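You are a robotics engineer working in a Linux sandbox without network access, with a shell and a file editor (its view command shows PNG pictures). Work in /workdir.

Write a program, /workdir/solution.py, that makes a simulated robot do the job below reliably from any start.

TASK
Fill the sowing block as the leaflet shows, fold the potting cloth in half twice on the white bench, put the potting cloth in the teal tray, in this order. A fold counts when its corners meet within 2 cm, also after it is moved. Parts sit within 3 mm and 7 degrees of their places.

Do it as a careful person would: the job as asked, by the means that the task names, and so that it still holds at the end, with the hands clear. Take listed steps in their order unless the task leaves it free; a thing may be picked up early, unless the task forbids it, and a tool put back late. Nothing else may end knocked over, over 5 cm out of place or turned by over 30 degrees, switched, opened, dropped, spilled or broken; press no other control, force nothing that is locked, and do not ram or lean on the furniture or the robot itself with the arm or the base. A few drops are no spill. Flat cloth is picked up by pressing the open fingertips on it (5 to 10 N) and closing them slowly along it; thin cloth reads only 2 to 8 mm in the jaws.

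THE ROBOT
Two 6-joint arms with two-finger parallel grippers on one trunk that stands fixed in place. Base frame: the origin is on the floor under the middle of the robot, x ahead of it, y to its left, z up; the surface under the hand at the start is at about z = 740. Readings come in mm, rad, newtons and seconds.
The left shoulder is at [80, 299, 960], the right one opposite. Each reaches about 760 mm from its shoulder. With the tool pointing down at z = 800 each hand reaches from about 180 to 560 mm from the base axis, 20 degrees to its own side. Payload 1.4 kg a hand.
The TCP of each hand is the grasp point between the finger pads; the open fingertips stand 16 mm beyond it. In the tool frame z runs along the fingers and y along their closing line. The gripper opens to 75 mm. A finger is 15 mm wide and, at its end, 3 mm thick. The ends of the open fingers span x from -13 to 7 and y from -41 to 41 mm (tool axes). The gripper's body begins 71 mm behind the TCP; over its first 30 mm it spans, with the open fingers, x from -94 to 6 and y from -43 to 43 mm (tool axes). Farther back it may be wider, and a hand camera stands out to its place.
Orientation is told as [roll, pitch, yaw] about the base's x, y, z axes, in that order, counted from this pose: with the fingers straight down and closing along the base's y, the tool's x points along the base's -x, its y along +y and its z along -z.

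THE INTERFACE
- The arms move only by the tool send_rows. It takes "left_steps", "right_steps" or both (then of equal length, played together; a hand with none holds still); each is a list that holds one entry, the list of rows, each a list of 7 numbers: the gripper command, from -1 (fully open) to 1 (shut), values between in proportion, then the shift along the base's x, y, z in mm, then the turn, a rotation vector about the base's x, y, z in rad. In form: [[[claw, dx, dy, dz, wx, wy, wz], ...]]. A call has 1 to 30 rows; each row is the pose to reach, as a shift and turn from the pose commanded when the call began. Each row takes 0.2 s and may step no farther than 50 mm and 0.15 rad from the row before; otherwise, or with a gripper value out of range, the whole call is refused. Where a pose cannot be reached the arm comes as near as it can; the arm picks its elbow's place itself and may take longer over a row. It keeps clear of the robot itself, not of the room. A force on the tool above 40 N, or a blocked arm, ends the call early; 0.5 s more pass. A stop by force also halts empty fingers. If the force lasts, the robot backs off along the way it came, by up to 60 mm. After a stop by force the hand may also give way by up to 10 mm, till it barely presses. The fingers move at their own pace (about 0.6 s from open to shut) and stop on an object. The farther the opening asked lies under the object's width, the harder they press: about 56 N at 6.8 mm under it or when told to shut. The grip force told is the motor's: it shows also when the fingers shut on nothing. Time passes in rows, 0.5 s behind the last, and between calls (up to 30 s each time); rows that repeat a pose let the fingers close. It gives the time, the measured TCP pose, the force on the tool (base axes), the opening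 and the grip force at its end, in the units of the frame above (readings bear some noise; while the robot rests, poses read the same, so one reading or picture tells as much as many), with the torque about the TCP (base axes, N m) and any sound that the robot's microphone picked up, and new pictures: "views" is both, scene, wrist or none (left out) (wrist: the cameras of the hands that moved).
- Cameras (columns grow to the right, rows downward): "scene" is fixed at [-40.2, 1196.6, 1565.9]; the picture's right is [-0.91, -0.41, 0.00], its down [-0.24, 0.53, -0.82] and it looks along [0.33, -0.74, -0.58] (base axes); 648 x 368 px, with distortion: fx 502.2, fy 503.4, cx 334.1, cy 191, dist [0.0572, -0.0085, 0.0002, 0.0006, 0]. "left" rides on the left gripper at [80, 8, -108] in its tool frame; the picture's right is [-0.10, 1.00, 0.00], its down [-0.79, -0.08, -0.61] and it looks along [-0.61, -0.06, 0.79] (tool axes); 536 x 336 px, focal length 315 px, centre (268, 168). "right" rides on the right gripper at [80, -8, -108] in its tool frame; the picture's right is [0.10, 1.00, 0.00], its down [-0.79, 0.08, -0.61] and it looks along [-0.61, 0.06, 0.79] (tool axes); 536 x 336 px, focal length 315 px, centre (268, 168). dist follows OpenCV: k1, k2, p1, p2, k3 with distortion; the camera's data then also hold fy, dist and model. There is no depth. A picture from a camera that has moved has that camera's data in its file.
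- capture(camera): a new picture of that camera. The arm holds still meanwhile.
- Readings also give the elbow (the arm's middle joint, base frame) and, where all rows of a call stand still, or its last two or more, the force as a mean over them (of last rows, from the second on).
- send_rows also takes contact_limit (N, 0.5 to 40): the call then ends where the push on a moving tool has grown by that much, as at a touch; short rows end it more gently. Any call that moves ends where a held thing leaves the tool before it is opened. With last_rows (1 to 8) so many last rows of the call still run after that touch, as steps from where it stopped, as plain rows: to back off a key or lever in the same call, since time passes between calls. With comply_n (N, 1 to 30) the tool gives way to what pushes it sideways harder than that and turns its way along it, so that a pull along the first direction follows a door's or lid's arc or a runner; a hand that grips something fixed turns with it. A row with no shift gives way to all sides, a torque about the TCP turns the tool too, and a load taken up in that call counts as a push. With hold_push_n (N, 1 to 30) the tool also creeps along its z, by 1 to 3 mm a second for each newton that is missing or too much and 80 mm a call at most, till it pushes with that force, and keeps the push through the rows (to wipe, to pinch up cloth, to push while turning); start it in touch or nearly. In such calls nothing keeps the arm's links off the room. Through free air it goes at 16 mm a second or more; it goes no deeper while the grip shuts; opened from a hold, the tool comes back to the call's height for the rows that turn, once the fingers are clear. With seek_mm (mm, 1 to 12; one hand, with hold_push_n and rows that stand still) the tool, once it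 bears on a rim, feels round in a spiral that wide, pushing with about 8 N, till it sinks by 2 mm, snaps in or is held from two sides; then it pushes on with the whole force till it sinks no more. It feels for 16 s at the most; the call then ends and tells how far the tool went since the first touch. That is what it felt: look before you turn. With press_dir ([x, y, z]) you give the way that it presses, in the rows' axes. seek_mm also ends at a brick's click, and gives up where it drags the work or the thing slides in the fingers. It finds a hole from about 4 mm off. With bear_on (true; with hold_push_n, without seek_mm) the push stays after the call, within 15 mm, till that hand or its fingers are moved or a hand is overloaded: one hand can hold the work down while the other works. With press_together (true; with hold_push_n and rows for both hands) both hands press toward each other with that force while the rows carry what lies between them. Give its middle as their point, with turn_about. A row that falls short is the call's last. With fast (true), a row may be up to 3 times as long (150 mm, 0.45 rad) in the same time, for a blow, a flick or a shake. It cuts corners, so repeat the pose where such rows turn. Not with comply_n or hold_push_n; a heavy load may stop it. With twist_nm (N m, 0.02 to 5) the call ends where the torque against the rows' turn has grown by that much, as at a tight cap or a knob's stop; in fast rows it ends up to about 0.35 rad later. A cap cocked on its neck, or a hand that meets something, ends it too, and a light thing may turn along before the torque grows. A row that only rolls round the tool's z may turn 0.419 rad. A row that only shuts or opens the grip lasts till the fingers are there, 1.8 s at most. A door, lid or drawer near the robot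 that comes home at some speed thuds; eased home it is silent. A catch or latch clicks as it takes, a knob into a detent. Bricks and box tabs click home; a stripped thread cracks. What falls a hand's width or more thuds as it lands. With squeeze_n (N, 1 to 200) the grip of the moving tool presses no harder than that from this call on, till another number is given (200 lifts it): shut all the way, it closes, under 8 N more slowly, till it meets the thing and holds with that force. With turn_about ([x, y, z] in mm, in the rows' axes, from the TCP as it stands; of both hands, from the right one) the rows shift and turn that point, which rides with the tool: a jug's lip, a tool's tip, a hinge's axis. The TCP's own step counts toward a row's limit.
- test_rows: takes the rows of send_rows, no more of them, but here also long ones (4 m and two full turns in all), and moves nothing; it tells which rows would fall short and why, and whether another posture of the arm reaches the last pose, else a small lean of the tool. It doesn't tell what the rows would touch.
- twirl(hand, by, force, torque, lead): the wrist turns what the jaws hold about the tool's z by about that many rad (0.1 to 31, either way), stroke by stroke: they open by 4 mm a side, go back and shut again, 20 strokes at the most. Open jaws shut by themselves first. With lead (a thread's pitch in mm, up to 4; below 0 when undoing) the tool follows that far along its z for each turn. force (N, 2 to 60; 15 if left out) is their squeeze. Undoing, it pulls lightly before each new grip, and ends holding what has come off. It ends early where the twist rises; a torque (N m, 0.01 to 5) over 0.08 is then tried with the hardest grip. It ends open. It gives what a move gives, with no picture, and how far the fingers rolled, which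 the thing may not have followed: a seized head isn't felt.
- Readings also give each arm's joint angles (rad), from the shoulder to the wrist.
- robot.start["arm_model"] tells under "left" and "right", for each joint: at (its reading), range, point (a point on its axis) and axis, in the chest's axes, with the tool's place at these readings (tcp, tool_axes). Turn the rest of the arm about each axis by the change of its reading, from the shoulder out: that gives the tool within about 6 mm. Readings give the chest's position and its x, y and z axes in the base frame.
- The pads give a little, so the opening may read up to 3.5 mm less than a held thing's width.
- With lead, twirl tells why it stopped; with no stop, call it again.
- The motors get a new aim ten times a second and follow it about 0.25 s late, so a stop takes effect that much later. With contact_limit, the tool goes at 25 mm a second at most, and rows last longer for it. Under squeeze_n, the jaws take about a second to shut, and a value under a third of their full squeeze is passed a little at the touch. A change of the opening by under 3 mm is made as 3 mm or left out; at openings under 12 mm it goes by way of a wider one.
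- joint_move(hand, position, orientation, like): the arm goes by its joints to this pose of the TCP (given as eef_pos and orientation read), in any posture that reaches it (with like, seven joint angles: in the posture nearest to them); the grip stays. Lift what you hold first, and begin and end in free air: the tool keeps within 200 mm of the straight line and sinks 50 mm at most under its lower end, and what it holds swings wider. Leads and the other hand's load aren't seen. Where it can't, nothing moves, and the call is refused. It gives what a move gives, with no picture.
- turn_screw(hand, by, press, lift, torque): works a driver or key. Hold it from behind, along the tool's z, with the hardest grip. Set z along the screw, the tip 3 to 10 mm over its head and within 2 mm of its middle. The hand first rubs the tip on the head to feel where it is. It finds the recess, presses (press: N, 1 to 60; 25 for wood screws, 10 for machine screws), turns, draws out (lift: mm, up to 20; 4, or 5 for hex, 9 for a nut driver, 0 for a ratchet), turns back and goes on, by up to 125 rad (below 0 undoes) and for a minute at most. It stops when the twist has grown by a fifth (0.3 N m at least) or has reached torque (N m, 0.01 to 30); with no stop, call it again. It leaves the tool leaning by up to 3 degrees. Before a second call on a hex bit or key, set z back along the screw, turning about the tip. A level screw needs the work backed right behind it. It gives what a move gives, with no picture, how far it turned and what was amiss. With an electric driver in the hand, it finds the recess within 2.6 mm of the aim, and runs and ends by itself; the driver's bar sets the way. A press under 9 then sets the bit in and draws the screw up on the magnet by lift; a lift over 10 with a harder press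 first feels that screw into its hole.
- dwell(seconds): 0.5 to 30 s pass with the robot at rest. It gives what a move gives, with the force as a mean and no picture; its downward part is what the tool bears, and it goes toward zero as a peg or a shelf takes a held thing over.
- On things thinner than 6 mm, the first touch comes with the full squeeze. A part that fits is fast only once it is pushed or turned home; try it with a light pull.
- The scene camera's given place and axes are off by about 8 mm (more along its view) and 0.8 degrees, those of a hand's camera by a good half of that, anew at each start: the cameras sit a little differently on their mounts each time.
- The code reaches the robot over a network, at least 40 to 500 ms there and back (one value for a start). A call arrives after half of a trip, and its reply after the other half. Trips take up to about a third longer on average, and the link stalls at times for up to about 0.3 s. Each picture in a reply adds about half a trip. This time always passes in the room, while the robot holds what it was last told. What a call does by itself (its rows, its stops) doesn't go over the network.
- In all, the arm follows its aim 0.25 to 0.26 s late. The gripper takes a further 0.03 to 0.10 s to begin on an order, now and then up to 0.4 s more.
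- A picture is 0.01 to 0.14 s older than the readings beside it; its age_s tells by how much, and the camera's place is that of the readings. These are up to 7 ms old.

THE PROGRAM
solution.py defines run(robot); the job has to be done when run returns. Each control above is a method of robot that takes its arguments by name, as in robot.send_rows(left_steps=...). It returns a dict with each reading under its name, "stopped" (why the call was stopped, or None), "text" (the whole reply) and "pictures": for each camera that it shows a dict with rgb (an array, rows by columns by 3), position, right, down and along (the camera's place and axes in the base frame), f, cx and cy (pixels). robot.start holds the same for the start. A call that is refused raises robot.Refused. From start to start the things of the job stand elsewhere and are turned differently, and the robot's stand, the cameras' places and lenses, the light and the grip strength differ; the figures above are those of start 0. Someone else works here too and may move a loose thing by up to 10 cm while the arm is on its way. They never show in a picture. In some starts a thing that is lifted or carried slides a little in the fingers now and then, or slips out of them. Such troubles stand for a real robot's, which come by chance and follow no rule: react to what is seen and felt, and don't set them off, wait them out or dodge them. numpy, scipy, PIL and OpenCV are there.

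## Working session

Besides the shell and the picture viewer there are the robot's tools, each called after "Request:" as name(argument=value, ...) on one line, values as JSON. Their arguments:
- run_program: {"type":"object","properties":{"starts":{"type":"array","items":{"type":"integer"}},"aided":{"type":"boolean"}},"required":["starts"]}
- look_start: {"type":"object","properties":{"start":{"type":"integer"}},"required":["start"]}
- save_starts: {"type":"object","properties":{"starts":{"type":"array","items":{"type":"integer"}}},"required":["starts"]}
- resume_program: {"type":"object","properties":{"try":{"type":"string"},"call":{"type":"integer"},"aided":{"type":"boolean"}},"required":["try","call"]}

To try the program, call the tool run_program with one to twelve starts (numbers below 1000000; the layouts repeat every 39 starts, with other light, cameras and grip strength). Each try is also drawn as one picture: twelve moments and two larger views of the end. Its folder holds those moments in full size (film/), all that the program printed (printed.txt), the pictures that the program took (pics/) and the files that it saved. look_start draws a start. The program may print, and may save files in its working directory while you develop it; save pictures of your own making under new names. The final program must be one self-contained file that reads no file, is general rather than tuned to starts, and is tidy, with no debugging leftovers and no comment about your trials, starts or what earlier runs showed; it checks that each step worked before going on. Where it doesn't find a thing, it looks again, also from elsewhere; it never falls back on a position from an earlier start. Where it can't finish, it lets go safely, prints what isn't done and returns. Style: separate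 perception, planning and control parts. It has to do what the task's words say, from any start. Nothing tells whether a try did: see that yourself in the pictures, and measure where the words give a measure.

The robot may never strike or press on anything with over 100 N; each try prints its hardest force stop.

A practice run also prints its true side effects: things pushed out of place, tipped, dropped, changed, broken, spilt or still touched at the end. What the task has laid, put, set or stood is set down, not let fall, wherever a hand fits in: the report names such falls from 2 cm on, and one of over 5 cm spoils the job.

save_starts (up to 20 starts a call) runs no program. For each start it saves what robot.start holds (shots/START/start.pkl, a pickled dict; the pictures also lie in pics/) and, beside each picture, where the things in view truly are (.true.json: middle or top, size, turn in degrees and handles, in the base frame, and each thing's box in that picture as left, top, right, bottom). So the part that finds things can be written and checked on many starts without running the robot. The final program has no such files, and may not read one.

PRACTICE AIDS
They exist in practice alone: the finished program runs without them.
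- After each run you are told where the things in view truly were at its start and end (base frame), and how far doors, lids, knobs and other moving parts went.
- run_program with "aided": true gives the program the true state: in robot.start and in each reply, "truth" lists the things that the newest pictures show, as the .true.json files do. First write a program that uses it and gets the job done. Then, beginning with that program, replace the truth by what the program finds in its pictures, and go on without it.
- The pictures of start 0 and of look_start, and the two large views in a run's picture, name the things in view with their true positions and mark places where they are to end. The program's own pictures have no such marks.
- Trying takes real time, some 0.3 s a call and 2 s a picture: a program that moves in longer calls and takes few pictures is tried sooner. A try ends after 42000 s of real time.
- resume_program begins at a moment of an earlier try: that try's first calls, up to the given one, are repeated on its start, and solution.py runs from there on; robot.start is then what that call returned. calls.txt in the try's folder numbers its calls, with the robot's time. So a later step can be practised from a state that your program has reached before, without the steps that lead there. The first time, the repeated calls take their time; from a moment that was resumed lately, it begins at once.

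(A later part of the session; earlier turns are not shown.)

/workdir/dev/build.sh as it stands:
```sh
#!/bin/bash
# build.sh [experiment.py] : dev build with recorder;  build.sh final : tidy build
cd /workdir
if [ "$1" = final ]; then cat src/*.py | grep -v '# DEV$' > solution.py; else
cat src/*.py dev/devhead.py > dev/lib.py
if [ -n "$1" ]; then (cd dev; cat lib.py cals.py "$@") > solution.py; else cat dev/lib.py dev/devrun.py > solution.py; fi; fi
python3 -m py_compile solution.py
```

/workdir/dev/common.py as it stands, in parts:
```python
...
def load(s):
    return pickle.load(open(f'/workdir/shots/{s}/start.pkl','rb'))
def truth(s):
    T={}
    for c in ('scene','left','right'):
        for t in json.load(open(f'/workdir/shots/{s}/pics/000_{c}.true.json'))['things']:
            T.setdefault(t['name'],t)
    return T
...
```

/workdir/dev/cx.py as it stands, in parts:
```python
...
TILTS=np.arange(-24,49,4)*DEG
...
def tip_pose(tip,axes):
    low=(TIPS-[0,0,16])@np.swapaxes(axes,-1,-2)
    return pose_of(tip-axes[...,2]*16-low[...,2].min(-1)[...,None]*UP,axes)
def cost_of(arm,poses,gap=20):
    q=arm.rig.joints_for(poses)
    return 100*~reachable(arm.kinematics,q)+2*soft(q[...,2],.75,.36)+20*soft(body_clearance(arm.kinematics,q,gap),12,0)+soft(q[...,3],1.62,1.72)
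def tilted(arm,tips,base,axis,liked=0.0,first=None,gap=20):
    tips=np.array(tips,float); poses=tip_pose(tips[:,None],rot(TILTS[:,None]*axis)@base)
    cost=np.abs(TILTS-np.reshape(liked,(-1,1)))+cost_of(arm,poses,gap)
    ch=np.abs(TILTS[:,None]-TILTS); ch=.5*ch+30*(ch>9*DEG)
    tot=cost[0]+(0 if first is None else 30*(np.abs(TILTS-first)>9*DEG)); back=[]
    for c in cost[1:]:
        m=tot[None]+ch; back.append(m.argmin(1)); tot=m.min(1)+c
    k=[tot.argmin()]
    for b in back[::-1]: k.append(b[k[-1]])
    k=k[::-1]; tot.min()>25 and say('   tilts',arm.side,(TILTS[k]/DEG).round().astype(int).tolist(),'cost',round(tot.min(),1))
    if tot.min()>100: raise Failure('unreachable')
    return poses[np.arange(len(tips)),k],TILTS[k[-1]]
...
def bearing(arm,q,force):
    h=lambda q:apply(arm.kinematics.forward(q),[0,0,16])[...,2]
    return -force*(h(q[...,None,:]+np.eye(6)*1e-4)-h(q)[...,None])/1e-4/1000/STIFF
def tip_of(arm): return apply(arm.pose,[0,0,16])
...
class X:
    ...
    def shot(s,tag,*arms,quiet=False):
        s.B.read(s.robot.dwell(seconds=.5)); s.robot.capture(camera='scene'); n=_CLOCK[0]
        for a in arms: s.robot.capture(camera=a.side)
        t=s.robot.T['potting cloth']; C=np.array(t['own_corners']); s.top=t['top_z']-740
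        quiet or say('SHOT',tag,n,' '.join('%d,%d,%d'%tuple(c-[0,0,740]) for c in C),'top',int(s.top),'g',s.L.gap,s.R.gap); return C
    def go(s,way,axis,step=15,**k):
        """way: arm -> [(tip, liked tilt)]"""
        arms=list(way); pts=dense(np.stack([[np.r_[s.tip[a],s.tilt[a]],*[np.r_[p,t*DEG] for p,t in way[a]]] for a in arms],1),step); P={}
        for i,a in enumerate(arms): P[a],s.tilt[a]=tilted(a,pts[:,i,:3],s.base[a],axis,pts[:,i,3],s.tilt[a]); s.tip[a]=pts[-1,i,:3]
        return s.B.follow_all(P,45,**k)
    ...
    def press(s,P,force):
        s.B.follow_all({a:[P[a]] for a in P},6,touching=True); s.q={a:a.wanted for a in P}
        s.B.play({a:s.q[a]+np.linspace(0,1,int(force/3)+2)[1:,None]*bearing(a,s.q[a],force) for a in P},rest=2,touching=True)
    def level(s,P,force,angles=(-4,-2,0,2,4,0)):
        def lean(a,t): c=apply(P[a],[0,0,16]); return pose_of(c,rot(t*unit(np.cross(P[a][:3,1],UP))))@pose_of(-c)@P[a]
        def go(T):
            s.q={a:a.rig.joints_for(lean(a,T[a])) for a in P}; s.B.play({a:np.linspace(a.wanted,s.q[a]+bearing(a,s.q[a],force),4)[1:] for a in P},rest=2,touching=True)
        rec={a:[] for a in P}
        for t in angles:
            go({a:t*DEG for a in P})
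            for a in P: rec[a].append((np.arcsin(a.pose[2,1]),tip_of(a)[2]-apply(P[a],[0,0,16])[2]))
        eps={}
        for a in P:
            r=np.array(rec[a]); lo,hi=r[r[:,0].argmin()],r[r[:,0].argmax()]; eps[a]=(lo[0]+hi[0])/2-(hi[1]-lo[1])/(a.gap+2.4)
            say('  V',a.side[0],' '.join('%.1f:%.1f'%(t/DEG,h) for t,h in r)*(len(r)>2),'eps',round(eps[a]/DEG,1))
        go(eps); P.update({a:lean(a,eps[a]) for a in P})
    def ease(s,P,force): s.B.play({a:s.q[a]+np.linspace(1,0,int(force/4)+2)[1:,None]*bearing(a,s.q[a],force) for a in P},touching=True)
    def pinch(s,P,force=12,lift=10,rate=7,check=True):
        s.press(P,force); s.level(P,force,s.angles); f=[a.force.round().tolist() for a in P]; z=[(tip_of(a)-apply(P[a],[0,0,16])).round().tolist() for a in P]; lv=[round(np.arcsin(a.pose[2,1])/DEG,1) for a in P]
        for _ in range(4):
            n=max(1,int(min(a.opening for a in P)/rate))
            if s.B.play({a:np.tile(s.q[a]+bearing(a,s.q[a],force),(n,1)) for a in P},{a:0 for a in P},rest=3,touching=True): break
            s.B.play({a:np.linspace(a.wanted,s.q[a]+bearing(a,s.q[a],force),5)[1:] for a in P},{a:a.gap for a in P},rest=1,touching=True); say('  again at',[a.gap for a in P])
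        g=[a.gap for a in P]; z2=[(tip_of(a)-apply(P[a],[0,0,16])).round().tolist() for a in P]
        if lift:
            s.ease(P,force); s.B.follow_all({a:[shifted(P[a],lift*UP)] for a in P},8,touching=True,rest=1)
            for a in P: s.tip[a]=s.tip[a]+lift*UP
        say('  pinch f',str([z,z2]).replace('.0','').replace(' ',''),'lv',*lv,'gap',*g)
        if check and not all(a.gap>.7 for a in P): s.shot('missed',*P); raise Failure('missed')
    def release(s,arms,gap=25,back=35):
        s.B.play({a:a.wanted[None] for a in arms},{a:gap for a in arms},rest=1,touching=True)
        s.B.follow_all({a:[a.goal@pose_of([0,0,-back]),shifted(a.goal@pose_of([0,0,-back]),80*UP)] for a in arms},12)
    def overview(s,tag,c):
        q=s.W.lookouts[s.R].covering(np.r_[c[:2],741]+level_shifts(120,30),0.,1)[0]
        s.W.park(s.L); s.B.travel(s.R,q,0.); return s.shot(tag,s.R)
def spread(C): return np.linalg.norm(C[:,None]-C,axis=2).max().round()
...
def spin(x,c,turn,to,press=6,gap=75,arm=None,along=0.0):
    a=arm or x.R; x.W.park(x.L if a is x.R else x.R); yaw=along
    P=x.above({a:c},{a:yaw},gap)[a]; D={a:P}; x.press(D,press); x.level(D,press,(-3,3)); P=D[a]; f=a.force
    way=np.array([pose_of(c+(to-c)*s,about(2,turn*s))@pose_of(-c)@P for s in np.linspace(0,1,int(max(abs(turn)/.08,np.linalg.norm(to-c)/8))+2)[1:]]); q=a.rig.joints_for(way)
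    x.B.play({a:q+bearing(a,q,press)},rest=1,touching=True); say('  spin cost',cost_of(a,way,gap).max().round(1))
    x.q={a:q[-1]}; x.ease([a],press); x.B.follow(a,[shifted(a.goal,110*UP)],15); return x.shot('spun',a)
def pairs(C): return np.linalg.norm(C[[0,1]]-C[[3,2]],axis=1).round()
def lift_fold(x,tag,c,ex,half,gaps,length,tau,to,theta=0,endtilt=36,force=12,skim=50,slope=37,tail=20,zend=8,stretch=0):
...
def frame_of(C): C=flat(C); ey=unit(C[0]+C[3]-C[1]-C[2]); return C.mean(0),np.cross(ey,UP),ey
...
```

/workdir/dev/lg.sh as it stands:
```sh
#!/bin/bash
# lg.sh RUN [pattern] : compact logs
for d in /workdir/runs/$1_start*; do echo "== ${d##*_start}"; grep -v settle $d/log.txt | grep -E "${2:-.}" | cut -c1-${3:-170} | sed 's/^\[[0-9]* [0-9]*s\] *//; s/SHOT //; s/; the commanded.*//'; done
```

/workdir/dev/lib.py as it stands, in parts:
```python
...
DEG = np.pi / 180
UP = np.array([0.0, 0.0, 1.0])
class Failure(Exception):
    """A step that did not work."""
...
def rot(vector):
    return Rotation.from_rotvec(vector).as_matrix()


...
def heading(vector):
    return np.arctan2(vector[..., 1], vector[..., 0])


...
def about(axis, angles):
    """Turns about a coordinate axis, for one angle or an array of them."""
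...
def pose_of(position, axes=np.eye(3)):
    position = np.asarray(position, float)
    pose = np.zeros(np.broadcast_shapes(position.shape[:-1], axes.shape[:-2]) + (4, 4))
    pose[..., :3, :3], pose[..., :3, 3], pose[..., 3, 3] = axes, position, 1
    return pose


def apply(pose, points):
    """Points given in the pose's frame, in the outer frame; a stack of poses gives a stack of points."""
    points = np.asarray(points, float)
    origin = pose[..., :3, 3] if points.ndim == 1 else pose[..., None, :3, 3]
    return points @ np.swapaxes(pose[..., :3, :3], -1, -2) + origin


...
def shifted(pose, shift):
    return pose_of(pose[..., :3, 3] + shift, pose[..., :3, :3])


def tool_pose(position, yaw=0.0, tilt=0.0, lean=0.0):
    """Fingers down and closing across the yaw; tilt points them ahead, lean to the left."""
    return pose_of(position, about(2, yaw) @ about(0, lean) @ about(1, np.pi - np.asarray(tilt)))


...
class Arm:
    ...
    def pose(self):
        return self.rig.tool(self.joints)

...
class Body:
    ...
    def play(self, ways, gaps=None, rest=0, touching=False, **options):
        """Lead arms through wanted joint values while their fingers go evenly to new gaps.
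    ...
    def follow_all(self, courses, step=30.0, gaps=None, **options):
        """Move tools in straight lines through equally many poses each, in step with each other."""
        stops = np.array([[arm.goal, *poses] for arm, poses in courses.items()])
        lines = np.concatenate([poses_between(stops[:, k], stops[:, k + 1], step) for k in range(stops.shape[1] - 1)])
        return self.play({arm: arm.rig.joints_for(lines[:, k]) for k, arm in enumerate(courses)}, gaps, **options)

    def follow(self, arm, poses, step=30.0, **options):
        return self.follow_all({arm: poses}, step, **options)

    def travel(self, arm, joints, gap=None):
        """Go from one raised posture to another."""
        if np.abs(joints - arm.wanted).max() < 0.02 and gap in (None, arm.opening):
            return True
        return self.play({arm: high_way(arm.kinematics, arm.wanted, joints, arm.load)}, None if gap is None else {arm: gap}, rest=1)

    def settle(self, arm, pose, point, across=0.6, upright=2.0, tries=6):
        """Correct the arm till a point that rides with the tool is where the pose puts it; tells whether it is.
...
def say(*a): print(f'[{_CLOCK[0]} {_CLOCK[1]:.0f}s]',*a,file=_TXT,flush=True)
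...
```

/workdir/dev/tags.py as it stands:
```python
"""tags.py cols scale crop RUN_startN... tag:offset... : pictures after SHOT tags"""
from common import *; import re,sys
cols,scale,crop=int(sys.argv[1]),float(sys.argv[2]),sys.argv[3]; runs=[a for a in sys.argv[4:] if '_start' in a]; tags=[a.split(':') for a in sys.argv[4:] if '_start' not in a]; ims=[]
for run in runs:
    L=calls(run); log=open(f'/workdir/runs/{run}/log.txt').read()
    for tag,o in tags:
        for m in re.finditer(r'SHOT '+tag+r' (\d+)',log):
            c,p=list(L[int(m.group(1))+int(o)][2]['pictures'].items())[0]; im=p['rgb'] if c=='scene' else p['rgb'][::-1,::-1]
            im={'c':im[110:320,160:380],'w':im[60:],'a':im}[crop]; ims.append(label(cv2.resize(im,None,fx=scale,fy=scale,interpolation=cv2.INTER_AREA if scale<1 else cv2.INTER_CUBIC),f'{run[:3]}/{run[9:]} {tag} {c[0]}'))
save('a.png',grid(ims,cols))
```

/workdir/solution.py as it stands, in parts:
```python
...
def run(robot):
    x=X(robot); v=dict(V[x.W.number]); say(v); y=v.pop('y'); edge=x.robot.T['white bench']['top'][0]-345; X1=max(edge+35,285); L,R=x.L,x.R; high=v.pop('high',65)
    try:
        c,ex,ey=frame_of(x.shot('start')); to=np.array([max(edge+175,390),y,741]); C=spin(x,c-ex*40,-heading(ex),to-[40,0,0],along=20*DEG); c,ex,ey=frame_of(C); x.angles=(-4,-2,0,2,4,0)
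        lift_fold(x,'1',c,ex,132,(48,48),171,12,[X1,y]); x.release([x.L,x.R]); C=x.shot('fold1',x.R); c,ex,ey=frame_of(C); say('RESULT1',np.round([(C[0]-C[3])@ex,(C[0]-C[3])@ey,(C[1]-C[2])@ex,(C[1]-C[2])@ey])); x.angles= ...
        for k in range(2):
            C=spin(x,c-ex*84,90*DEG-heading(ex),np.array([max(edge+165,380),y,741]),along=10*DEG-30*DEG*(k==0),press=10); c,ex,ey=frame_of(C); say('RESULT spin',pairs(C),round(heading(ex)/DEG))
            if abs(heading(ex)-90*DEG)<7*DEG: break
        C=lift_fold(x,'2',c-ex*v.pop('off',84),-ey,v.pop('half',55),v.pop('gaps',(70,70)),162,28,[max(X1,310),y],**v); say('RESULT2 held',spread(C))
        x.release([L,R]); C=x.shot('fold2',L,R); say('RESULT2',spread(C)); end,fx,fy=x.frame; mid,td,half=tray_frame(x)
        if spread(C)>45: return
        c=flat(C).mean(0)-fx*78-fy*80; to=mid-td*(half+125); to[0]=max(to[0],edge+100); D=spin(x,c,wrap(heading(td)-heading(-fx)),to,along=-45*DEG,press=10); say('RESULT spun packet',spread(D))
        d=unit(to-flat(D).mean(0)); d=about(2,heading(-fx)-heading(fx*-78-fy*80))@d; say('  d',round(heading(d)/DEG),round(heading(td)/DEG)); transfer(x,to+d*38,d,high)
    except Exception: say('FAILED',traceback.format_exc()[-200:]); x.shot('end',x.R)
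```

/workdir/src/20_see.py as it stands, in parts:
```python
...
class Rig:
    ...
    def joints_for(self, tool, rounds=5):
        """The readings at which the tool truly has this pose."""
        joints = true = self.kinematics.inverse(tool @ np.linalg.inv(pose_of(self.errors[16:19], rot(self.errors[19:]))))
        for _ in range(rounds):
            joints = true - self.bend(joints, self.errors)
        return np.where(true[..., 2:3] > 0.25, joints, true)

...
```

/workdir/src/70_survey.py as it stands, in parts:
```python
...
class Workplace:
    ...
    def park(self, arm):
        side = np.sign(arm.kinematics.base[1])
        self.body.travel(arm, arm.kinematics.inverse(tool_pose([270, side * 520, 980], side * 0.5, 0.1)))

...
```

```bash
cd /workdir && rm -f runs/*_start11/cal.pkl && python3 dev/mkcal.py && cat >> dev/cx.py <<'E'
def leaned(axes,d,lam): return rot(np.asarray(lam)[...,None]*np.cross(UP,d))@axes
def on_inner(g,d,axes,gap,thick):
    """tool poses with the inner finger's tip on g, thick above the bench"""
    sg=np.sign((axes[...,1]*d).sum(-1)); tip=axes[...,2]*16-axes[...,1]*(sg*(np.asarray(gap)/2))[...,None]
    low=np.minimum(axes[...,2,0]*-5.2,axes[...,2,0]*5.9)
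    return pose_of(np.r_[g[:2],740+thick]-tip-low[...,None]*UP,axes)
def straddle(x,a,g,d,gap,force=10,thick=3,yaw=None,liked=0,probe=True,rate=5,maxlean=15):
    yaw=heading(d)-90*DEG*np.sign(d[1]) if yaw is None else yaw
    lam=lambda w:np.minimum(np.arcsin(np.minimum(thick/(np.asarray(w)+2.4),1)),maxlean*DEG)
    axes=tool_pose(np.zeros(3),yaw,TILTS)[:,:3,:3]; P=on_inner(g,d,leaned(axes,d,lam(gap)),gap,thick); high=shifted(P,110*UP)
    c=np.maximum(cost_of(a,P,gap),cost_of(a,high,gap))+np.abs(TILTS-liked*DEG); k=c.argmin(); base=axes[k]; P=P[k]
    if c[k]>50: raise Failure('unreachable')
    x.B.travel(a,a.rig.joints_for(high[k]),gap); x.B.follow(a,[shifted(P,10*UP)],18,rest=1); x.B.settle(a,shifted(P,10*UP),[0,0,16],1.0,4)
    D={a:P}; x.press(D,force)
    if probe:
        c0=apply(P,[0,0,16]); rec=[]
        for t in (-4,-2,0,2,4,0):
            q=a.rig.joints_for(pose_of(c0,rot(t*DEG*np.cross(UP,d)))@pose_of(-c0)@P); x.B.play({a:np.linspace(a.wanted,q+bearing(a,q,force),4)[1:]},rest=2,touching=True)
            rec.append('%.1f:%.1f'%(np.arcsin(-a.pose[2,1]*np.sign(a.pose[:3,1]@d))/DEG,tip_of(a)[2]-740))
        say('  V',a.side[0],*rec)
    n=int(gap/rate); w=np.linspace(gap,0,n+1)[1:]; Q=on_inner(g,d,leaned(base,d,lam(w)),w,thick); q=a.rig.joints_for(Q); way=q+bearing(a,q,force)
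    for _ in range(4):
        if x.B.play({a:way},{a:0},rest=3,touching=True): break
        left=max(1,int(a.gap/rate)); say('  again at',a.gap); x.B.play({a:np.linspace(a.wanted,way[-left],4)[1:]},{a:a.gap},touching=True); way=way[-left:]
    x.q={a:q[-1]}; x.ease(D,force); say('  straddle',a.side[0],'tilt',round(TILTS[k]/DEG),'gap',a.gap,(tip_of(a)-g).round()); x.base[a]=base; x.tilt[a]=0; x.tip[a]=np.r_[g[:2],741]
def relean(x,leans,ds,up):
    P={}
    for a,l in leans.items(): x.tip[a]=np.r_[x.tip[a][:2],741+up[a]]; P[a]=[tip_pose(x.tip[a],leaned(x.base[a],ds[a],l*DEG))]
    x.B.follow_all(P,8,rest=1)
def edge_fold(x,tag,e,ex,length,to,inset=(25,40),gaps=(38,56),width=175,first='R',thick=3,force=10,endtilt=20,skim=50,slope=37,tail=20,zend=12,lean=14,stretch=0,maxlean=15):
    """e: middle of the open edge, which is on the left"""
    L,R=x.L,x.R; ey=np.cross(UP,ex); d={L:ey,R:-ey}; g={L:e-ey*inset[0],R:e-ey*(width-inset[1])}; gap=dict(zip((L,R),gaps)); A,Bq=(R,L) if first=='R' else (L,R)
    x.W.park(Bq); straddle(x,A,g[A],d[A],gap[A],force,thick,maxlean=maxlean); relean(x,{A:30},d,{A:10}); x.shot('first'+tag,A,quiet=True)
    straddle(x,Bq,g[Bq],d[Bq],gap[Bq],force,thick,maxlean=maxlean); relean(x,{A:lean,Bq:lean},d,{A:20,Bq:20}); x.shot('pinched'+tag,L,R)
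    for a in d: x.base[a]=leaned(x.base[a],d[a],lean*DEG)
    c=(g[L]+g[R])/2; half=np.linalg.norm(g[L]-g[R])/2+stretch; sg={L:1,R:-1}; ell=length-10; high=ell+40
    x.go({a:[(c+d[a]*half+high*UP,0)] for a in sg},-ey)
    end=np.r_[to,741]; turn=-heading(ex); fx=about(2,turn)@ex; fy=np.cross(UP,fx); top=c+high*UP; run=tail+(ell-25-22)/np.tan(slope*DEG)
    x.B.follow_all({a:[pose_of(top,about(2,turn*s))@pose_of(-top)@a.goal for s in np.linspace(0,1,7)[1:]] for a in sg},12)
    for a in sg: x.base[a]=about(2,turn)@x.base[a]; x.tip[a]=top+sg[a]*fy*half
    at=lambda pts:{a:[(end+fx*px+sg[a]*fy*half+pz*UP,t) for px,pz,t in pts] for a in sg}
    x.go(at([(run+skim+30,high,0)]),-fy); x.shot('hang'+tag,L,R)
    x.go(at([(run+skim+30,ell+10,0),(run+skim,ell-20,4),(run,ell-25,8),(tail,24,endtilt),(0,zend,endtilt)]),-fy); C=x.shot('laid'+tag,L,R); x.frame=(end,fx,fy); return C
E
cat > dev/x6.py <<'E'
V={6:dict(y=-70),16:dict(y=-80,inset=(32,40),gaps=(45,56)),13:dict(y=-40,inset=(20,32),gaps=(32,48),first='L'),None:dict(y=-80,thick=4,maxlean=20),12:dict(y=-95,thick=2,first='L')}
def run(robot):
    x=X(robot); v=dict(V.get(x.W.number,V[None])); say(v); y=v.pop('y'); edge=x.robot.T['white bench']['top'][0]-345; X1=max(edge+35,285); L,R=x.L,x.R
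    try:
        c,ex,ey=frame_of(x.shot('start')); to=np.array([max(edge+175,390),y,741]); C=spin(x,c-ex*40,-heading(ex),to-[40,0,0],along=20*DEG); c,ex,ey=frame_of(C)
        lift_fold(x,'1',c,ex,132,(48,48),171,12,[X1,y]); x.release([x.L,x.R]); C=x.shot('fold1',x.R); c,ex,ey=frame_of(C); say('RESULT1',np.round([(C[0]-C[3])@ex,(C[0]-C[3])@ey,(C[1]-C[2])@ex,(C[1]-C[2])@ey]))
        for k in range(2):
            C=spin(x,c-ex*84,90*DEG-heading(ex),np.array([max(edge+165,380),y,741]),along=10*DEG-30*DEG*(k==0),press=10); c,ex,ey=frame_of(C); say('RESULT spin',pairs(C),round(heading(ex)/DEG))
            if abs(heading(ex)-90*DEG)<7*DEG: break
        x.shot('strip',R,quiet=True); C=edge_fold(x,'2',c,-ey,162,[max(X1,310),y],**v); say('RESULT2 held',spread(C))
        x.release([L,R]); C=x.shot('fold2',L,R); say('RESULT2',spread(C)); x.overview('over',C.mean(0)-[80,80,0])
    except Exception: say('FAILED',traceback.format_exc()[-300:]); x.shot('end',x.R)
E
dev/build.sh cx.py x6.py
```

```text
[2, 4, 6, 7, 10, 12, 13, 14, 16, 23, 30, 36]
```

Request:
run_program(starts=[6,16,13,12,11], aided=true)

```text
start 6: the program ran to its end; ended at 211 s after 141 calls; force stops 0; side effects: none; picture: runs/033_start6/film.png
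truly, at the start (base frame, mm): sowing block middle [507.0, 291.0, 754.0], turned 82.0 degrees; red seed tube middle [374.0, 280.0, 769.0], turned -150.0 degrees; yellow seed tube middle [202.0, 419.0, 769.0], turned -90.0 degrees; blue seed tube middle [238.0, 252.0, 769.0], turned 122.0 degrees; green seed tube middle [447.0, 540.0, 769.0], turned 35.0 degrees; purple seed tube middle [292.0, 488.0, 769.0], turned -60.0 degrees; soil tamper middle [458.0, 467.0, 775.0], turned 24.0 degrees; dust blower middle [205.0, 484.0, 782.0], turned 3.0 degrees; leaf brush middle [390.0, 346.0, 781.0], turned -120.0 degrees; dropper bottle middle [319.0, 289.0, 780.0], turned 119.0 degrees; seedling dibber middle [331.0, 183.0, 784.0], turned -120.0 degrees; potting cloth middle [368.0, -44.0, 741.0], its own corners [[191.0, 123.0, 742.0], [193.0, -200.0, 741.0], [536.0, -204.0, 741.0], [534.0, 119.0, 741.0]], 100% lying open; white bench top [498.0, 0.0, 740.0], turned -90.0 degrees; teal tray top [467.0, -382.0, 744.0], turned -116.0 degrees
truly, at the end (base frame, mm): sowing block middle [507.0, 291.0, 754.0], turned 82.0 degrees; red seed tube middle [374.0, 280.0, 769.0], turned -150.0 degrees; yellow seed tube middle [202.0, 419.0, 769.0], turned -90.0 degrees; blue seed tube middle [238.0, 252.0, 769.0], turned 122.0 degrees; green seed tube middle [447.0, 540.0, 769.0], turned 35.0 degrees; purple seed tube middle [292.0, 488.0, 769.0], turned -60.0 degrees; soil tamper middle [458.0, 467.0, 775.0], turned 24.0 degrees; dust blower middle [205.0, 484.0, 782.0], turned 3.0 degrees; leaf brush middle [390.0, 346.0, 781.0], turned -120.0 degrees; dropper bottle middle [319.0, 289.0, 780.0], turned 119.0 degrees; seedling dibber middle [331.0, 183.0, 784.0], turned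 -120.0 degrees; potting cloth middle [400.0, -22.0, 752.0], its own corners [[287.0, 53.0, 742.0], [533.0, 5.0, 741.0], [456.0, 46.0, 742.0], [387.0, 27.0, 741.0]], 31% lying open; white bench top [498.0, 0.0, 740.0], turned -90.0 degrees; teal tray top [467.0, -382.0, 744.0], turned -116.0 degrees; teal tray middle [467.0, -382.0, 752.0], turned -116.0 degrees; potted blunt-leaved haworthia middle [778.0, -340.0, 778.0], turned -95.0 degrees

start 16: the program ran to its end; ended at 210 s after 146 calls; force stops 0; side effects: none; picture: runs/033_start16/film.png
truly, at the start (base frame, mm): sowing block middle [499.0, 247.0, 754.0], turned -96.0 degrees; red seed tube middle [197.0, 170.0, 769.0], turned -68.0 degrees; yellow seed tube middle [308.0, 392.0, 769.0], turned 50.0 degrees; blue seed tube middle [356.0, 390.0, 769.0], turned -172.0 degrees; green seed tube middle [210.0, 452.0, 769.0], turned -107.0 degrees; purple seed tube middle [184.0, 294.0, 769.0], turned -54.0 degrees; soil tamper middle [307.0, 143.0, 775.0], turned 129.0 degrees; dust blower middle [359.0, 301.0, 782.0], turned -43.0 degrees; leaf brush middle [221.0, 356.0, 781.0], turned 102.0 degrees; dropper bottle middle [277.0, 293.0, 780.0], turned -9.0 degrees; seedling dibber middle [312.0, 219.0, 784.0], turned -116.0 degrees; potting cloth middle [379.0, -95.0, 741.0], its own corners [[187.0, 54.0, 742.0], [221.0, -268.0, 741.0], [562.0, -238.0, 741.0], [528.0, 84.0, 741.0]], 100% lying open; white bench top [498.0, -50.0, 740.0], turned -90.0 degrees; teal tray top [497.0, -458.0, 744.0], turned -101.0 degrees
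truly, at the end (base frame, mm): sowing block middle [499.0, 247.0, 754.0], turned -96.0 degrees; red seed tube middle [197.0, 170.0, 769.0], turned -68.0 degrees; yellow seed tube middle [308.0, 392.0, 769.0], turned 50.0 degrees; blue seed tube middle [356.0, 390.0, 769.0], turned -172.0 degrees; green seed tube middle [210.0, 452.0, 769.0], turned -107.0 degrees; purple seed tube middle [184.0, 294.0, 769.0], turned -54.0 degrees; soil tamper middle [307.0, 143.0, 775.0], turned 129.0 degrees; dust blower middle [359.0, 301.0, 782.0], turned -43.0 degrees; leaf brush middle [221.0, 356.0, 781.0], turned 102.0 degrees; dropper bottle middle [277.0, 293.0, 780.0], turned -9.0 degrees; seedling dibber middle [312.0, 219.0, 784.0], turned -116.0 degrees; potting cloth middle [380.0, -113.0, 753.0], its own corners [[439.0, -139.0, 741.0], [503.0, -153.0, 741.0], [465.0, -14.0, 741.0], [361.0, -21.0, 741.0]], 31% lying open; white bench top [498.0, -50.0, 740.0], turned -90.0 degrees; teal tray top [497.0, -458.0, 744.0], turned -101.0 degrees; teal tray middle [497.0, -458.0, 752.0], turned -101.0 degrees; potted blunt-leaved haworthia middle [778.0, -390.0, 778.0], turned -95.0 degrees

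start 13: the program ran to its end; ended at 265 s after 143 calls; force stops 0; side effects: none; picture: runs/033_start13/film.png
truly, at the start (base frame, mm): sowing block middle [623.0, 280.0, 754.0], turned -88.0 degrees; red seed tube middle [672.0, 474.0, 769.0], turned 107.0 degrees; yellow seed tube middle [474.0, 239.0, 769.0], turned 177.0 degrees; blue seed tube middle [526.0, 207.0, 769.0], turned 41.0 degrees; green seed tube middle [496.0, 316.0, 769.0], turned -158.0 degrees; purple seed tube middle [453.0, 480.0, 769.0], turned 36.0 degrees; soil tamper middle [341.0, 192.0, 775.0], turned -159.0 degrees; dust blower middle [434.0, 379.0, 782.0], turned -24.0 degrees; leaf brush middle [400.0, 163.0, 781.0], turned -118.0 degrees; dropper bottle middle [465.0, 160.0, 780.0], turned 138.0 degrees; seedling dibber middle [386.0, 468.0, 784.0], turned -163.0 degrees; potting cloth middle [562.0, -51.0, 741.0], its own corners [[371.0, 99.0, 742.0], [403.0, -223.0, 741.0], [744.0, -195.0, 741.0], [712.0, 127.0, 741.0]], 100% lying open; white bench top [648.0, 0.0, 740.0], turned -90.0 degrees; teal tray top [611.0, -352.0, 744.0], turned -95.0 degrees
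truly, at the end (base frame, mm): sowing block middle [623.0, 280.0, 754.0], turned -88.0 degrees; red seed tube middle [672.0, 474.0, 769.0], turned 107.0 degrees; yellow seed tube middle [474.0, 239.0, 769.0], turned 177.0 degrees; blue seed tube middle [526.0, 207.0, 769.0], turned 41.0 degrees; green seed tube middle [496.0, 316.0, 769.0], turned -158.0 degrees; purple seed tube middle [453.0, 480.0, 769.0], turned 36.0 degrees; soil tamper middle [341.0, 192.0, 775.0], turned -159.0 degrees; dust blower middle [434.0, 379.0, 782.0], turned -24.0 degrees; leaf brush middle [400.0, 163.0, 781.0], turned -118.0 degrees; dropper bottle middle [465.0, 160.0, 780.0], turned 138.0 degrees; potting cloth middle [428.0, -101.0, 758.0], its own corners [[442.0, -59.0, 741.0], [541.0, -72.0, 748.0], [545.0, -69.0, 747.0], [449.0, -69.0, 743.0]], 19% lying open; white bench top [648.0, 0.0, 740.0], turned -90.0 degrees; teal tray top [611.0, -352.0, 744.0], turned -95.0 degrees; teal tray middle [611.0, -352.0, 752.0], turned -95.0 degrees

start 12: the program ran to its end; ended at 207 s after 142 calls; force stops 0; side effects: none; picture: runs/033_start12/film.png
truly, at the start (base frame, mm): sowing block middle [676.0, 299.0, 754.0], turned -73.0 degrees; red seed tube middle [481.0, 439.0, 769.0], turned 110.0 degrees; yellow seed tube middle [379.0, 232.0, 769.0], turned 161.0 degrees; blue seed tube middle [474.0, 162.0, 769.0], turned 109.0 degrees; green seed tube middle [332.0, 110.0, 769.0], turned 102.0 degrees; purple seed tube middle [336.0, 291.0, 769.0], turned 71.0 degrees; soil tamper middle [529.0, 166.0, 775.0], turned 84.0 degrees; dust blower middle [478.0, 251.0, 782.0], turned -126.0 degrees; leaf brush middle [537.0, 346.0, 781.0],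 turned -121.0 degrees; dropper bottle middle [431.0, 111.0, 780.0], turned -172.0 degrees; seedling dibber middle [367.0, 346.0, 784.0], turned 129.0 degrees; potting cloth middle [532.0, -103.0, 741.0], its own corners [[341.0, 47.0, 742.0], [373.0, -275.0, 741.0], [714.0, -247.0, 741.0], [682.0, 75.0, 741.0]], 100% lying open; white bench top [648.0, -50.0, 740.0], turned -90.0 degrees; teal tray top [624.0, -404.0, 744.0], turned -89.0 degrees
truly, at the end (base frame, mm): sowing block middle [676.0, 299.0, 754.0], turned -73.0 degrees; red seed tube middle [481.0, 439.0, 769.0], turned 110.0 degrees; yellow seed tube middle [379.0, 232.0, 769.0], turned 161.0 degrees; blue seed tube middle [474.0, 162.0, 769.0], turned 109.0 degrees; green seed tube middle [332.0, 110.0, 769.0], turned 102.0 degrees; purple seed tube middle [336.0, 291.0, 769.0], turned 71.0 degrees; soil tamper middle [529.0, 166.0, 775.0], turned 84.0 degrees; dust blower middle [478.0, 251.0, 782.0], turned -126.0 degrees; leaf brush middle [537.0, 346.0, 781.0], turned -121.0 degrees; dropper bottle middle [431.0, 111.0, 780.0], turned -172.0 degrees; seedling dibber middle [367.0, 346.0, 784.0], turned 129.0 degrees; potting cloth middle [420.0, -47.0, 752.0], its own corners [[281.0, 16.0, 743.0], [587.0, -57.0, 741.0], [436.0, 5.0, 741.0], [427.0, 2.0, 765.0]], 29% lying open; white bench top [648.0, -50.0, 740.0], turned -90.0 degrees; teal tray top [624.0, -404.0, 744.0], turned -89.0 degrees

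start 11: the program ran to its end; ended at 323 s after 185 calls; force stops 0; side effects: none; picture: runs/033_start11/film.png
truly, at the start (base frame, mm): sowing block middle [598.0, 337.0, 754.0], turned -72.0 degrees; red seed tube middle [437.0, 446.0, 769.0], turned 99.0 degrees; yellow seed tube middle [401.0, 359.0, 769.0], turned -3.0 degrees; blue seed tube middle [552.0, 142.0, 769.0], turned 13.0 degrees; green seed tube middle [464.0, 218.0, 769.0], turned -7.0 degrees; purple seed tube middle [344.0, 147.0, 769.0], turned 26.0 degrees; soil tamper middle [332.0, 318.0, 775.0], turned -93.0 degrees; dust blower middle [287.0, 375.0, 782.0], turned 103.0 degrees; leaf brush middle [390.0, 304.0, 781.0], turned -36.0 degrees; dropper bottle middle [473.0, 120.0, 780.0], turned 164.0 degrees; seedling dibber middle [300.0, 211.0, 784.0], turned 17.0 degrees; potting cloth middle [457.0, -96.0, 741.0], its own corners [[272.0, 62.0, 742.0], [291.0, -261.0, 741.0], [634.0, -247.0, 741.0], [614.0, 76.0, 741.0]], 100% lying open; white bench top [598.0, -50.0, 740.0], turned -90.0 degrees; teal tray top [582.0, -432.0, 744.0], turned -78.0 degrees
truly, at the end (base frame, mm): sowing block middle [598.0, 337.0, 754.0], turned -72.0 degrees; red seed tube middle [437.0, 446.0, 769.0], turned 99.0 degrees; blue seed tube middle [552.0, 142.0, 769.0], turned 13.0 degrees; green seed tube middle [464.0, 218.0, 769.0], turned -7.0 degrees; purple seed tube middle [344.0, 147.0, 769.0], turned 26.0 degrees; dropper bottle middle [473.0, 120.0, 780.0], turned 164.0 degrees; seedling dibber middle [300.0, 211.0, 784.0], turned 17.0 degrees; potting cloth middle [378.0, -120.0, 751.0], its own corners [[435.0, -122.0, 741.0], [479.0, -237.0, 752.0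], [431.0, -4.0, 741.0], [425.0, -22.0, 741.0]], 32% lying open; white bench top [598.0, -50.0, 740.0], turned -90.0 degrees; teal tray top [582.0, -432.0, 744.0], turned -78.0 degrees
```

```bash
cd /workdir && dev/lg.sh 033 'RESULT|straddle|V [lr]|2 |FAIL|again|STOP' 150; cd dev; python3 tags.py 5 0.6 w 033_start6 033_start16 033_start13 033_start12 pinched2:1 pinched2:2 hang2:1 hang2:2 over:1
```

```text
== 11
block 0.92 663 stay 0 misses [0.6 0.3]
block 0.92 657 stay 0 misses [0.9 0.5 1. ]
block 0.93 620 stay 0 misses [1.2 0.8 1.6 1.4]
block 0.91 646 stay 0 misses [1.5 1.  1.7 2.2 1.4]
block 0.92 669 stay 0 misses [1.7 0.9 1.5 2.3 1.5 0.9]
block 0.92 691 stay 0 misses [1.8 0.8 1.6 2.3 1.6 1.  1.  0.3]
start 49 272,62,2 291,-261,1 634,-247,1 614,76,1 top 3 g 0.0 0.0
V r  eps -0.1
spun 61 261,76,2 273,-247,1 613,-242,1 603,78,1 top 2 g 0.0 74.9
V l  eps -1.6
V r  eps 0.9
pinch f [[[-2,2,0],[-2,0,-1]],[[1,2,-0],[-3,-0,-2]]] lv -1.5 1.6 gap 2.3 2.1
pinched1 74 284,80,2 289,-244,1 589,-246,1 582,77,1 top 25 g 2.3 2.1
hang1 81 512,82,34 521,-241,40 527,-246,39 532,76,43 top 209 g 2.3 2.1
fold1 91 446,82,1 438,-242,1 439,-247,3 442,76,3 top 18 g 25.2 25.2
RESULT1 [ 4.  6. -1.  5.]
V r  eps -0.2
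spun 105 324,88,1 586,-102,1 591,-104,3 327,82,3 top 18 g 25.2 74.6
RESULT spin [7. 6.] 54
V r  eps -0.3
spun 121 264,34,1 580,-39,1 585,-39,3 271,30,3 top 18 g 25.2 74.6
RESULT spin [8. 5.] 77
V r 0.6:-0.5 1.9:-0.3 3.2:0.6 5.1:1.4 7.5:2.7 3.8:0.8
straddle r tilt 0 gap 2.3 [ 0. -2.  5.]
V l 2.4:2.2 3.6:2.1 5.0:2.7 6.7:3.1 9.0:3.7 5.4:2.5
straddle l tilt 8 gap 1.8 [2. 2. 6.]
pinched2 160 268,33,1 577,-32,1 578,-32,3 276,28,3 top 38 g 1.8 2.3
hang2 167 486,-129,1 585,-181,1 588,-4,94 511,-6,61 top 221 g 1.8 2.3
laid2 172 434,-122,1 479,-237,12 431,-5,1 425,-23,1 top 43 g 1.8 2.3
RESULT2 held 237.0
fold2 178 435,-122,1 479,-237,12 431,-4,1 425,-22,1 top 49 g 24.7 25.5
RESULT2 238.0
over 184 435,-122,1 479,-237,12 431,-4,1 425,-22,1 top 49 g 24.7 0.0
== 12
start 2 341,47,2 373,-275,1 714,-247,1 682,75,1 top 3 g 75.0 75.0
lean right 12 0.2
V r  eps -0.1
spun 15 315,68,2 317,-256,1 660,-258,1 656,63,1 top 3 g 75.0 75.0
V l  eps -1.4
V r  eps 0.1
pinched1 29 337,68,2 338,-256,1 640,-260,1 636,63,1 top 24 g 2.3 2.1
laid1 40 493,71,1 493,-253,1 494,-259,3 490,65,3 top 24 g 2.3 2.1
RESULT1 [ 3.  6. -1.  6.]
V r  eps -0.0
spun 61 332,36,1 638,-71,1 644,-73,3 338,32,3 top 18 g 25.4 75.0
RESULT spin [7. 7.] 71
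lean right 8 0.1
V r  eps -0.4
RESULT spin [7. 6.] 79
V l -0.7:3.5 0.8:3.4 2.2:3.6 4.0:3.9 5.5:4.7 2.2:3.3
straddle l tilt 24 gap 2.2 [ 1. -1.  9.]
V r -1.2:3.3 0.4:2.4 1.6:1.8 2.6:2.6 4.8:3.7 1.7:2.1
straddle r tilt 0 gap 0.0 [-1. -2.  4.]
STOP stopped in row 3 (right hand): the held thing left the tool
pinched2 117 320,12,1 625,-42,1 621,-27,3 352,26,1 top 37 g 2.2 0.0
hang2 124 326,13,1 630,-40,1 580,19,106 589,-17,77 top 217 g 2.2 0.0
laid2 129 282,17,3 587,-57,1 435,5,1 424,-3,28 top 45 g 2.2 0.0
RESULT2 held 314.0
fold2 135 281,16,3 587,-57,1 436,5,1 427,2,25 top 44 g 25.2 25.0
RESULT2 315.0
over 141 281,16,3 587,-57,1 436,5,1 427,2,25 top 44 g 25.2 0.0
== 13
start 2 371,99,2 403,-223,1 744,-195,1 712,127,1 top 3 g 75.0 75.0
V r  eps -0.2
spin cost 0.0
spun 16 313,123,2 321,-201,1 662,-198,1 655,122,1 top 2 g 75.0 75.0
V l  eps -0.9
V r  eps 0.5
pinched1 30 335,125,2 342,-199,1 642,-199,1 636,124,1 top 22 g 2.4 2.1
legs [-149, -149, 150, 152]
RESULT1 [ 4.  5. -1.  5.]
V r  eps -0.3
RESULT spin [7. 5.] 75
lean right 12 0.2
V r  eps -0.4
RESULT spin [7. 5.] 81
V l 1.4:1.2 2.5:1.4 4.0:2.0 6.2:2.6 8.0:2.9 4.7:1.7
straddle l tilt 12 gap 0.0 [ 1. -1.  5.]
V r 0.4:1.7 1.6:1.4 2.8:1.6 4.6:2.4 6.4:3.1 3.4:1.7
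straddle r tilt 0 gap 2.4 [-1. -2.  4.]
pinched2 118 315,56,1 636,12,1 640,11,2 324,51,3 top 37 g 0.0 2.4
hang2 125 509,-53,1 626,-125,3 630,-127,13 525,-56,3 top 215 g 0.0 2.4
laid2 130 442,-59,1 540,-72,10 544,-69,10 448,-69,2 top 60 g 0.0 2.4
RESULT2 held 103.0
fold2 136 442,-59,1 541,-72,8 545,-69,7 449,-69,3 top 69 g 25.0 25.4
RESULT2 104.0
over 142 442,-59,1 541,-72,8 545,-69,7 449,-69,3 top 69 g 25.0 0.0
== 16
start 2 187,54,2 221,-268,1 562,-238,1 528,84,1 top 3 g 75.1 75.1
V r  eps -0.1
spun 17 198,67,2 219,-252,1 560,-238,1 537,85,1 top 2 g 75.1 75.1
V l  eps -0.9
V r  eps 0.1
pinch f [[[2,1,1],[-3,0,0]],[[2,1,1],[-5,-1,-0]]] lv -0.1 0.6 gap 2.4 2.2
pinched1 34 219,73,2 235,-251,1 536,-243,1 519,81,1 top 27 g 2.4 2.2
hang1 41 523,86,39 517,-238,35 524,-243,36 536,80,48 top 207 g 2.4 2.2
fold1 51 443,83,1 437,-240,1 438,-247,3 440,76,3 top 18 g 25.4 25.1
RESULT1 [ 3.  7. -1.  7.]
V r  eps -0.1
RESULT spin [7. 7.] 72
V r  eps 0.0
spun 82 215,9,1 537,-12,1 543,-12,3 222,7,3 top 18 g 25.4 74.8
RESULT spin [8. 6.] 86
V r -0.1:1.3 1.0:1.0 2.0:0.9 4.3:2.0 5.7:2.9 2.9:1.1
straddle r tilt 0 gap 2.4 [ 1. -1.  3.]
V l 0.2:3.1 1.4:2.9 3.0:2.6 4.9:3.0 6.8:3.8 3.5:2.3
straddle l tilt 0 gap 1.9 [-1.  4.  4.]
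pinched2 121 214,0,1 532,-14,1 536,-16,6 225,-1,3 top 37 g 1.9 2.4
hang2 128 488,-147,1 584,-138,5 617,4,110 485,-12,63 top 223 g 1.9 2.4
laid2 133 439,-139,1 502,-153,1 463,-12,2 360,-22,1 top 45 g 1.9 2.4
RESULT2 held 193.0
fold2 139 439,-139,1 503,-153,1 465,-14,1 361,-21,1 top 52 g 24.8 25.4
RESULT2 194.0
over 145 439,-139,1 503,-153,1 465,-14,1 361,-21,1 top 52 g 24.8 0.0
== 6
start 2 191,123,2 193,-200,1 536,-204,1 534,119,1 top 3 g 75.0 75.0
V r  eps -0.2
spun 15 208,92,2 218,-227,1 559,-222,1 542,102,1 top 3 g 75.0 75.0
V l  eps -1.1
V r  eps 0.5
pinch f [[[-1,1,1],[1,-0,0]],[[1,-0,0],[-1,-0,0]]] lv -1.0 0.2 gap 2.5 2.1
pinched1 30 227,97,2 237,-227,1 537,-223,1 526,101,1 top 26 g 2.4 2.1
legs [-148, -151, 148, 151]
laid1 41 440,94,1 438,-228,1 438,-231,12 438,89,3 top 27 g 2.4 2.1
RESULT1 [ 1.  5. -0.  3.]
V r  eps -0.1
spun 64 225,22,1 542,-47,1 546,-47,3 232,21,3 top 42 g 25.3 75.0
RESULT spin [7. 4.] 78
V r  eps -0.1
RESULT spin [8. 4.] 87
V r -0.0:1.7 1.1:1.3 2.4:1.6 4.4:2.7 6.3:3.8 2.4:1.6
STOP stopped in row 3 (right hand): the held thing left the tool
straddle r tilt 0 gap 0.0 [ 3. -2.  4.]
V l 1.8:2.0 3.0:2.1 4.5:2.2 6.4:3.1 7.8:3.6 5.1:2.6
straddle l tilt 0 gap 2.5 [3. 1. 6.]
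pinched2 116 218,6,1 536,3,1 528,12,3 255,23,1 top 34 g 2.5 0.0
hang2 123 315,63,2 552,7,1 592,-54,75 540,36,94 top 209 g 2.5 0.0
laid2 128 291,59,2 533,5,1 457,51,2 390,29,1 top 54 g 2.5 0.0
RESULT2 held 248.0
fold2 134 287,53,2 533,5,1 456,46,2 387,27,1 top 54 g 24.5 25.1
RESULT2 251.0
over 140 287,53,2 533,5,1 456,46,2 387,27,1 top 54 g 24.5 0.0
```

View /workdir/view/a.png

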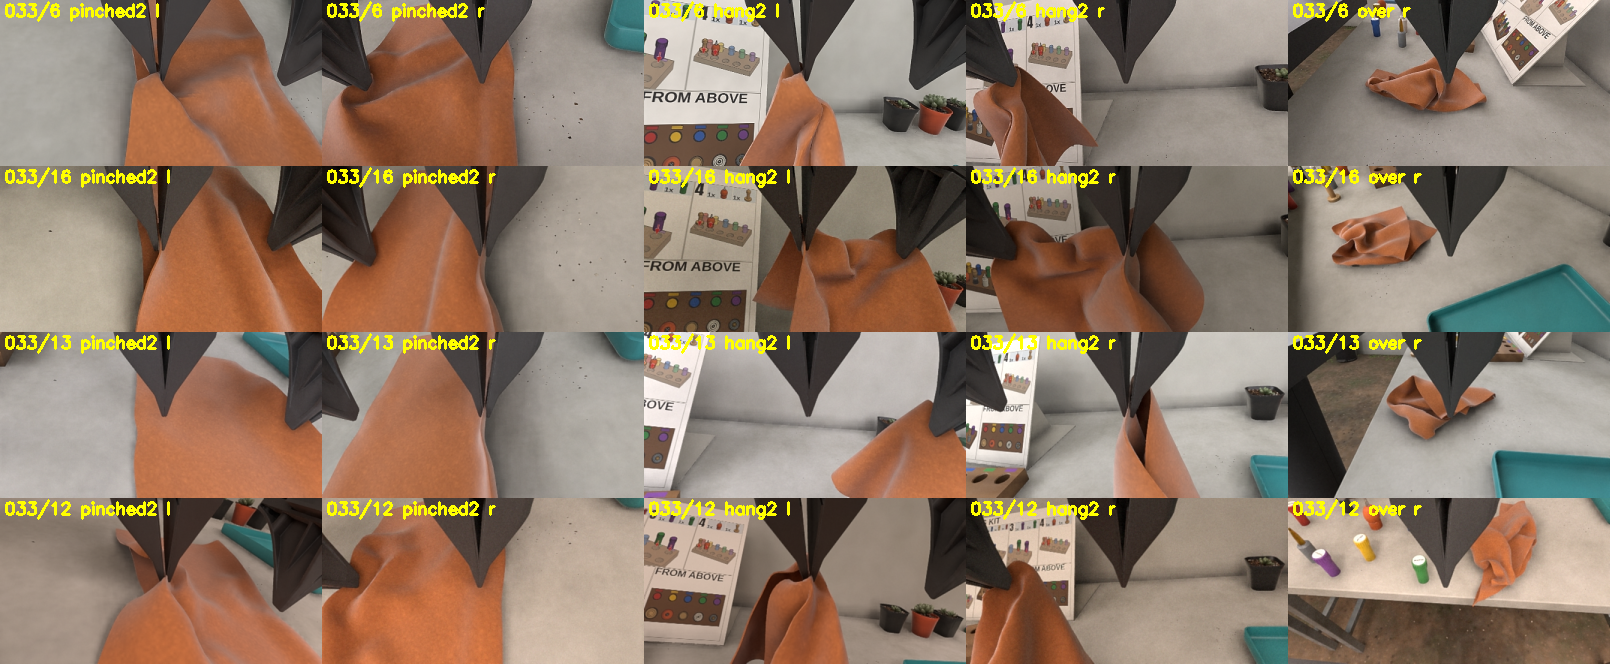

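```bash
cd /workdir/dev; python3 tags.py 3 1.0 a 033_start6 033_start13 pinched1:1 hang2:2 strip:1
```

```text
(no output)
```

View /workdir/view/a.png

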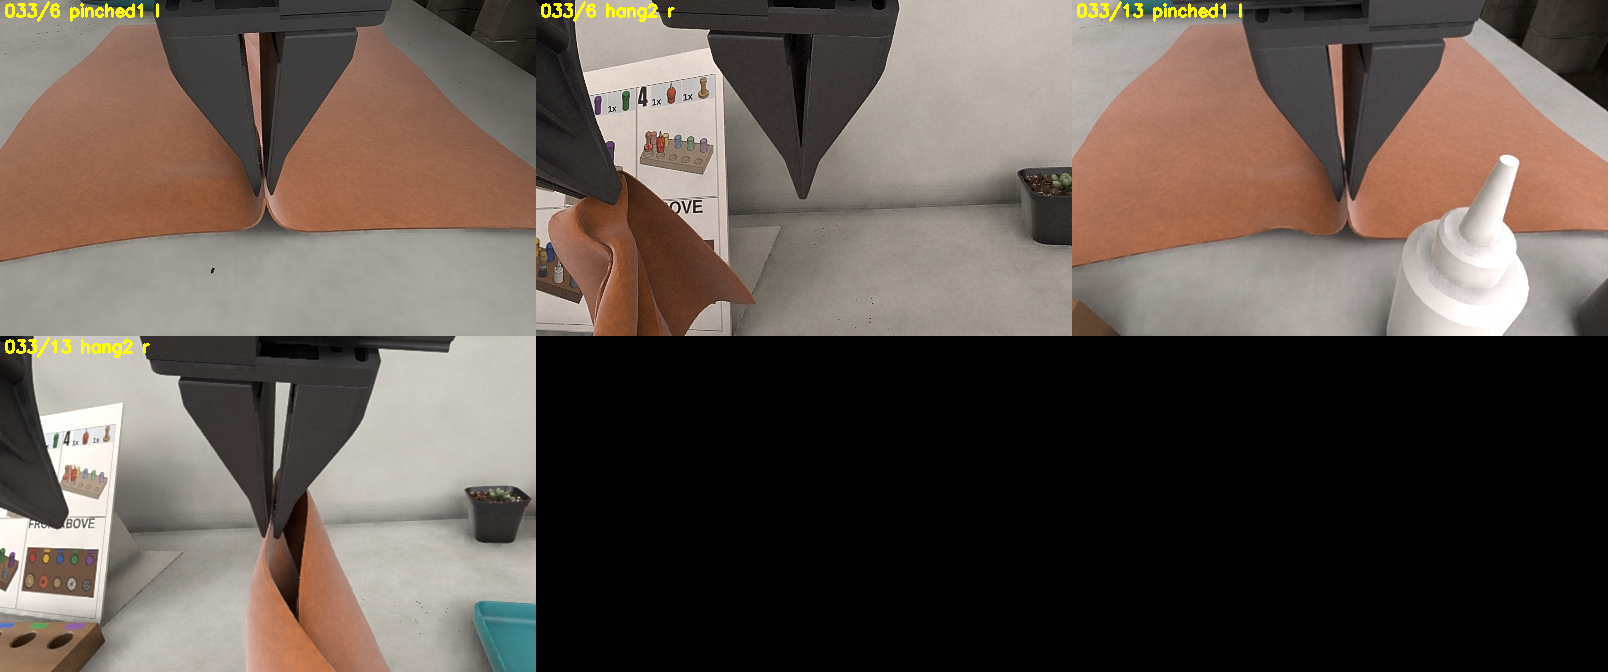

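Request:
save_starts(starts=[55,94,133,172,211,250])

```text
shots/55: start.pkl, pics/000_scene.true.json, pics/000_right.true.json, pics/000_left.true.json
shots/94: start.pkl, pics/000_scene.true.json, pics/000_right.true.json, pics/000_left.true.json
shots/133: start.pkl, pics/000_scene.true.json, pics/000_right.true.json, pics/000_left.true.json
shots/172: start.pkl, pics/000_scene.true.json, pics/000_right.true.json, pics/000_left.true.json
shots/211: start.pkl, pics/000_scene.true.json, pics/000_right.true.json, pics/000_left.true.json
shots/250: start.pkl, pics/000_scene.true.json, pics/000_right.true.json, pics/000_left.true.json
```

```bash
cd /workdir/dev; python3 - <<'E'
from common import *
for s in (16,55,94,133,172,211,250):
    st=load(s); T=truth(s); print(s,st['left_eef_pos'],st['right_eef_pos'],T['potting cloth']['own_corners'],T['teal tray']['top'],T['white bench']['top'])
print(T['potting cloth'])
E
```

```text
16 [309.1, 319.4, 998.0] [272.6, -13.8, 964.1] [[187.0, 54.0, 742.0], [221.0, -268.0, 741.0], [562.0, -238.0, 741.0], [528.0, 84.0, 741.0]] [497.0, -458.0, 744.0] [498.0, -50.0, 740.0]Traceback (most recent call last):
  File "<stdin>", line 3, in <module>
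KeyError: 'teal tray'
```

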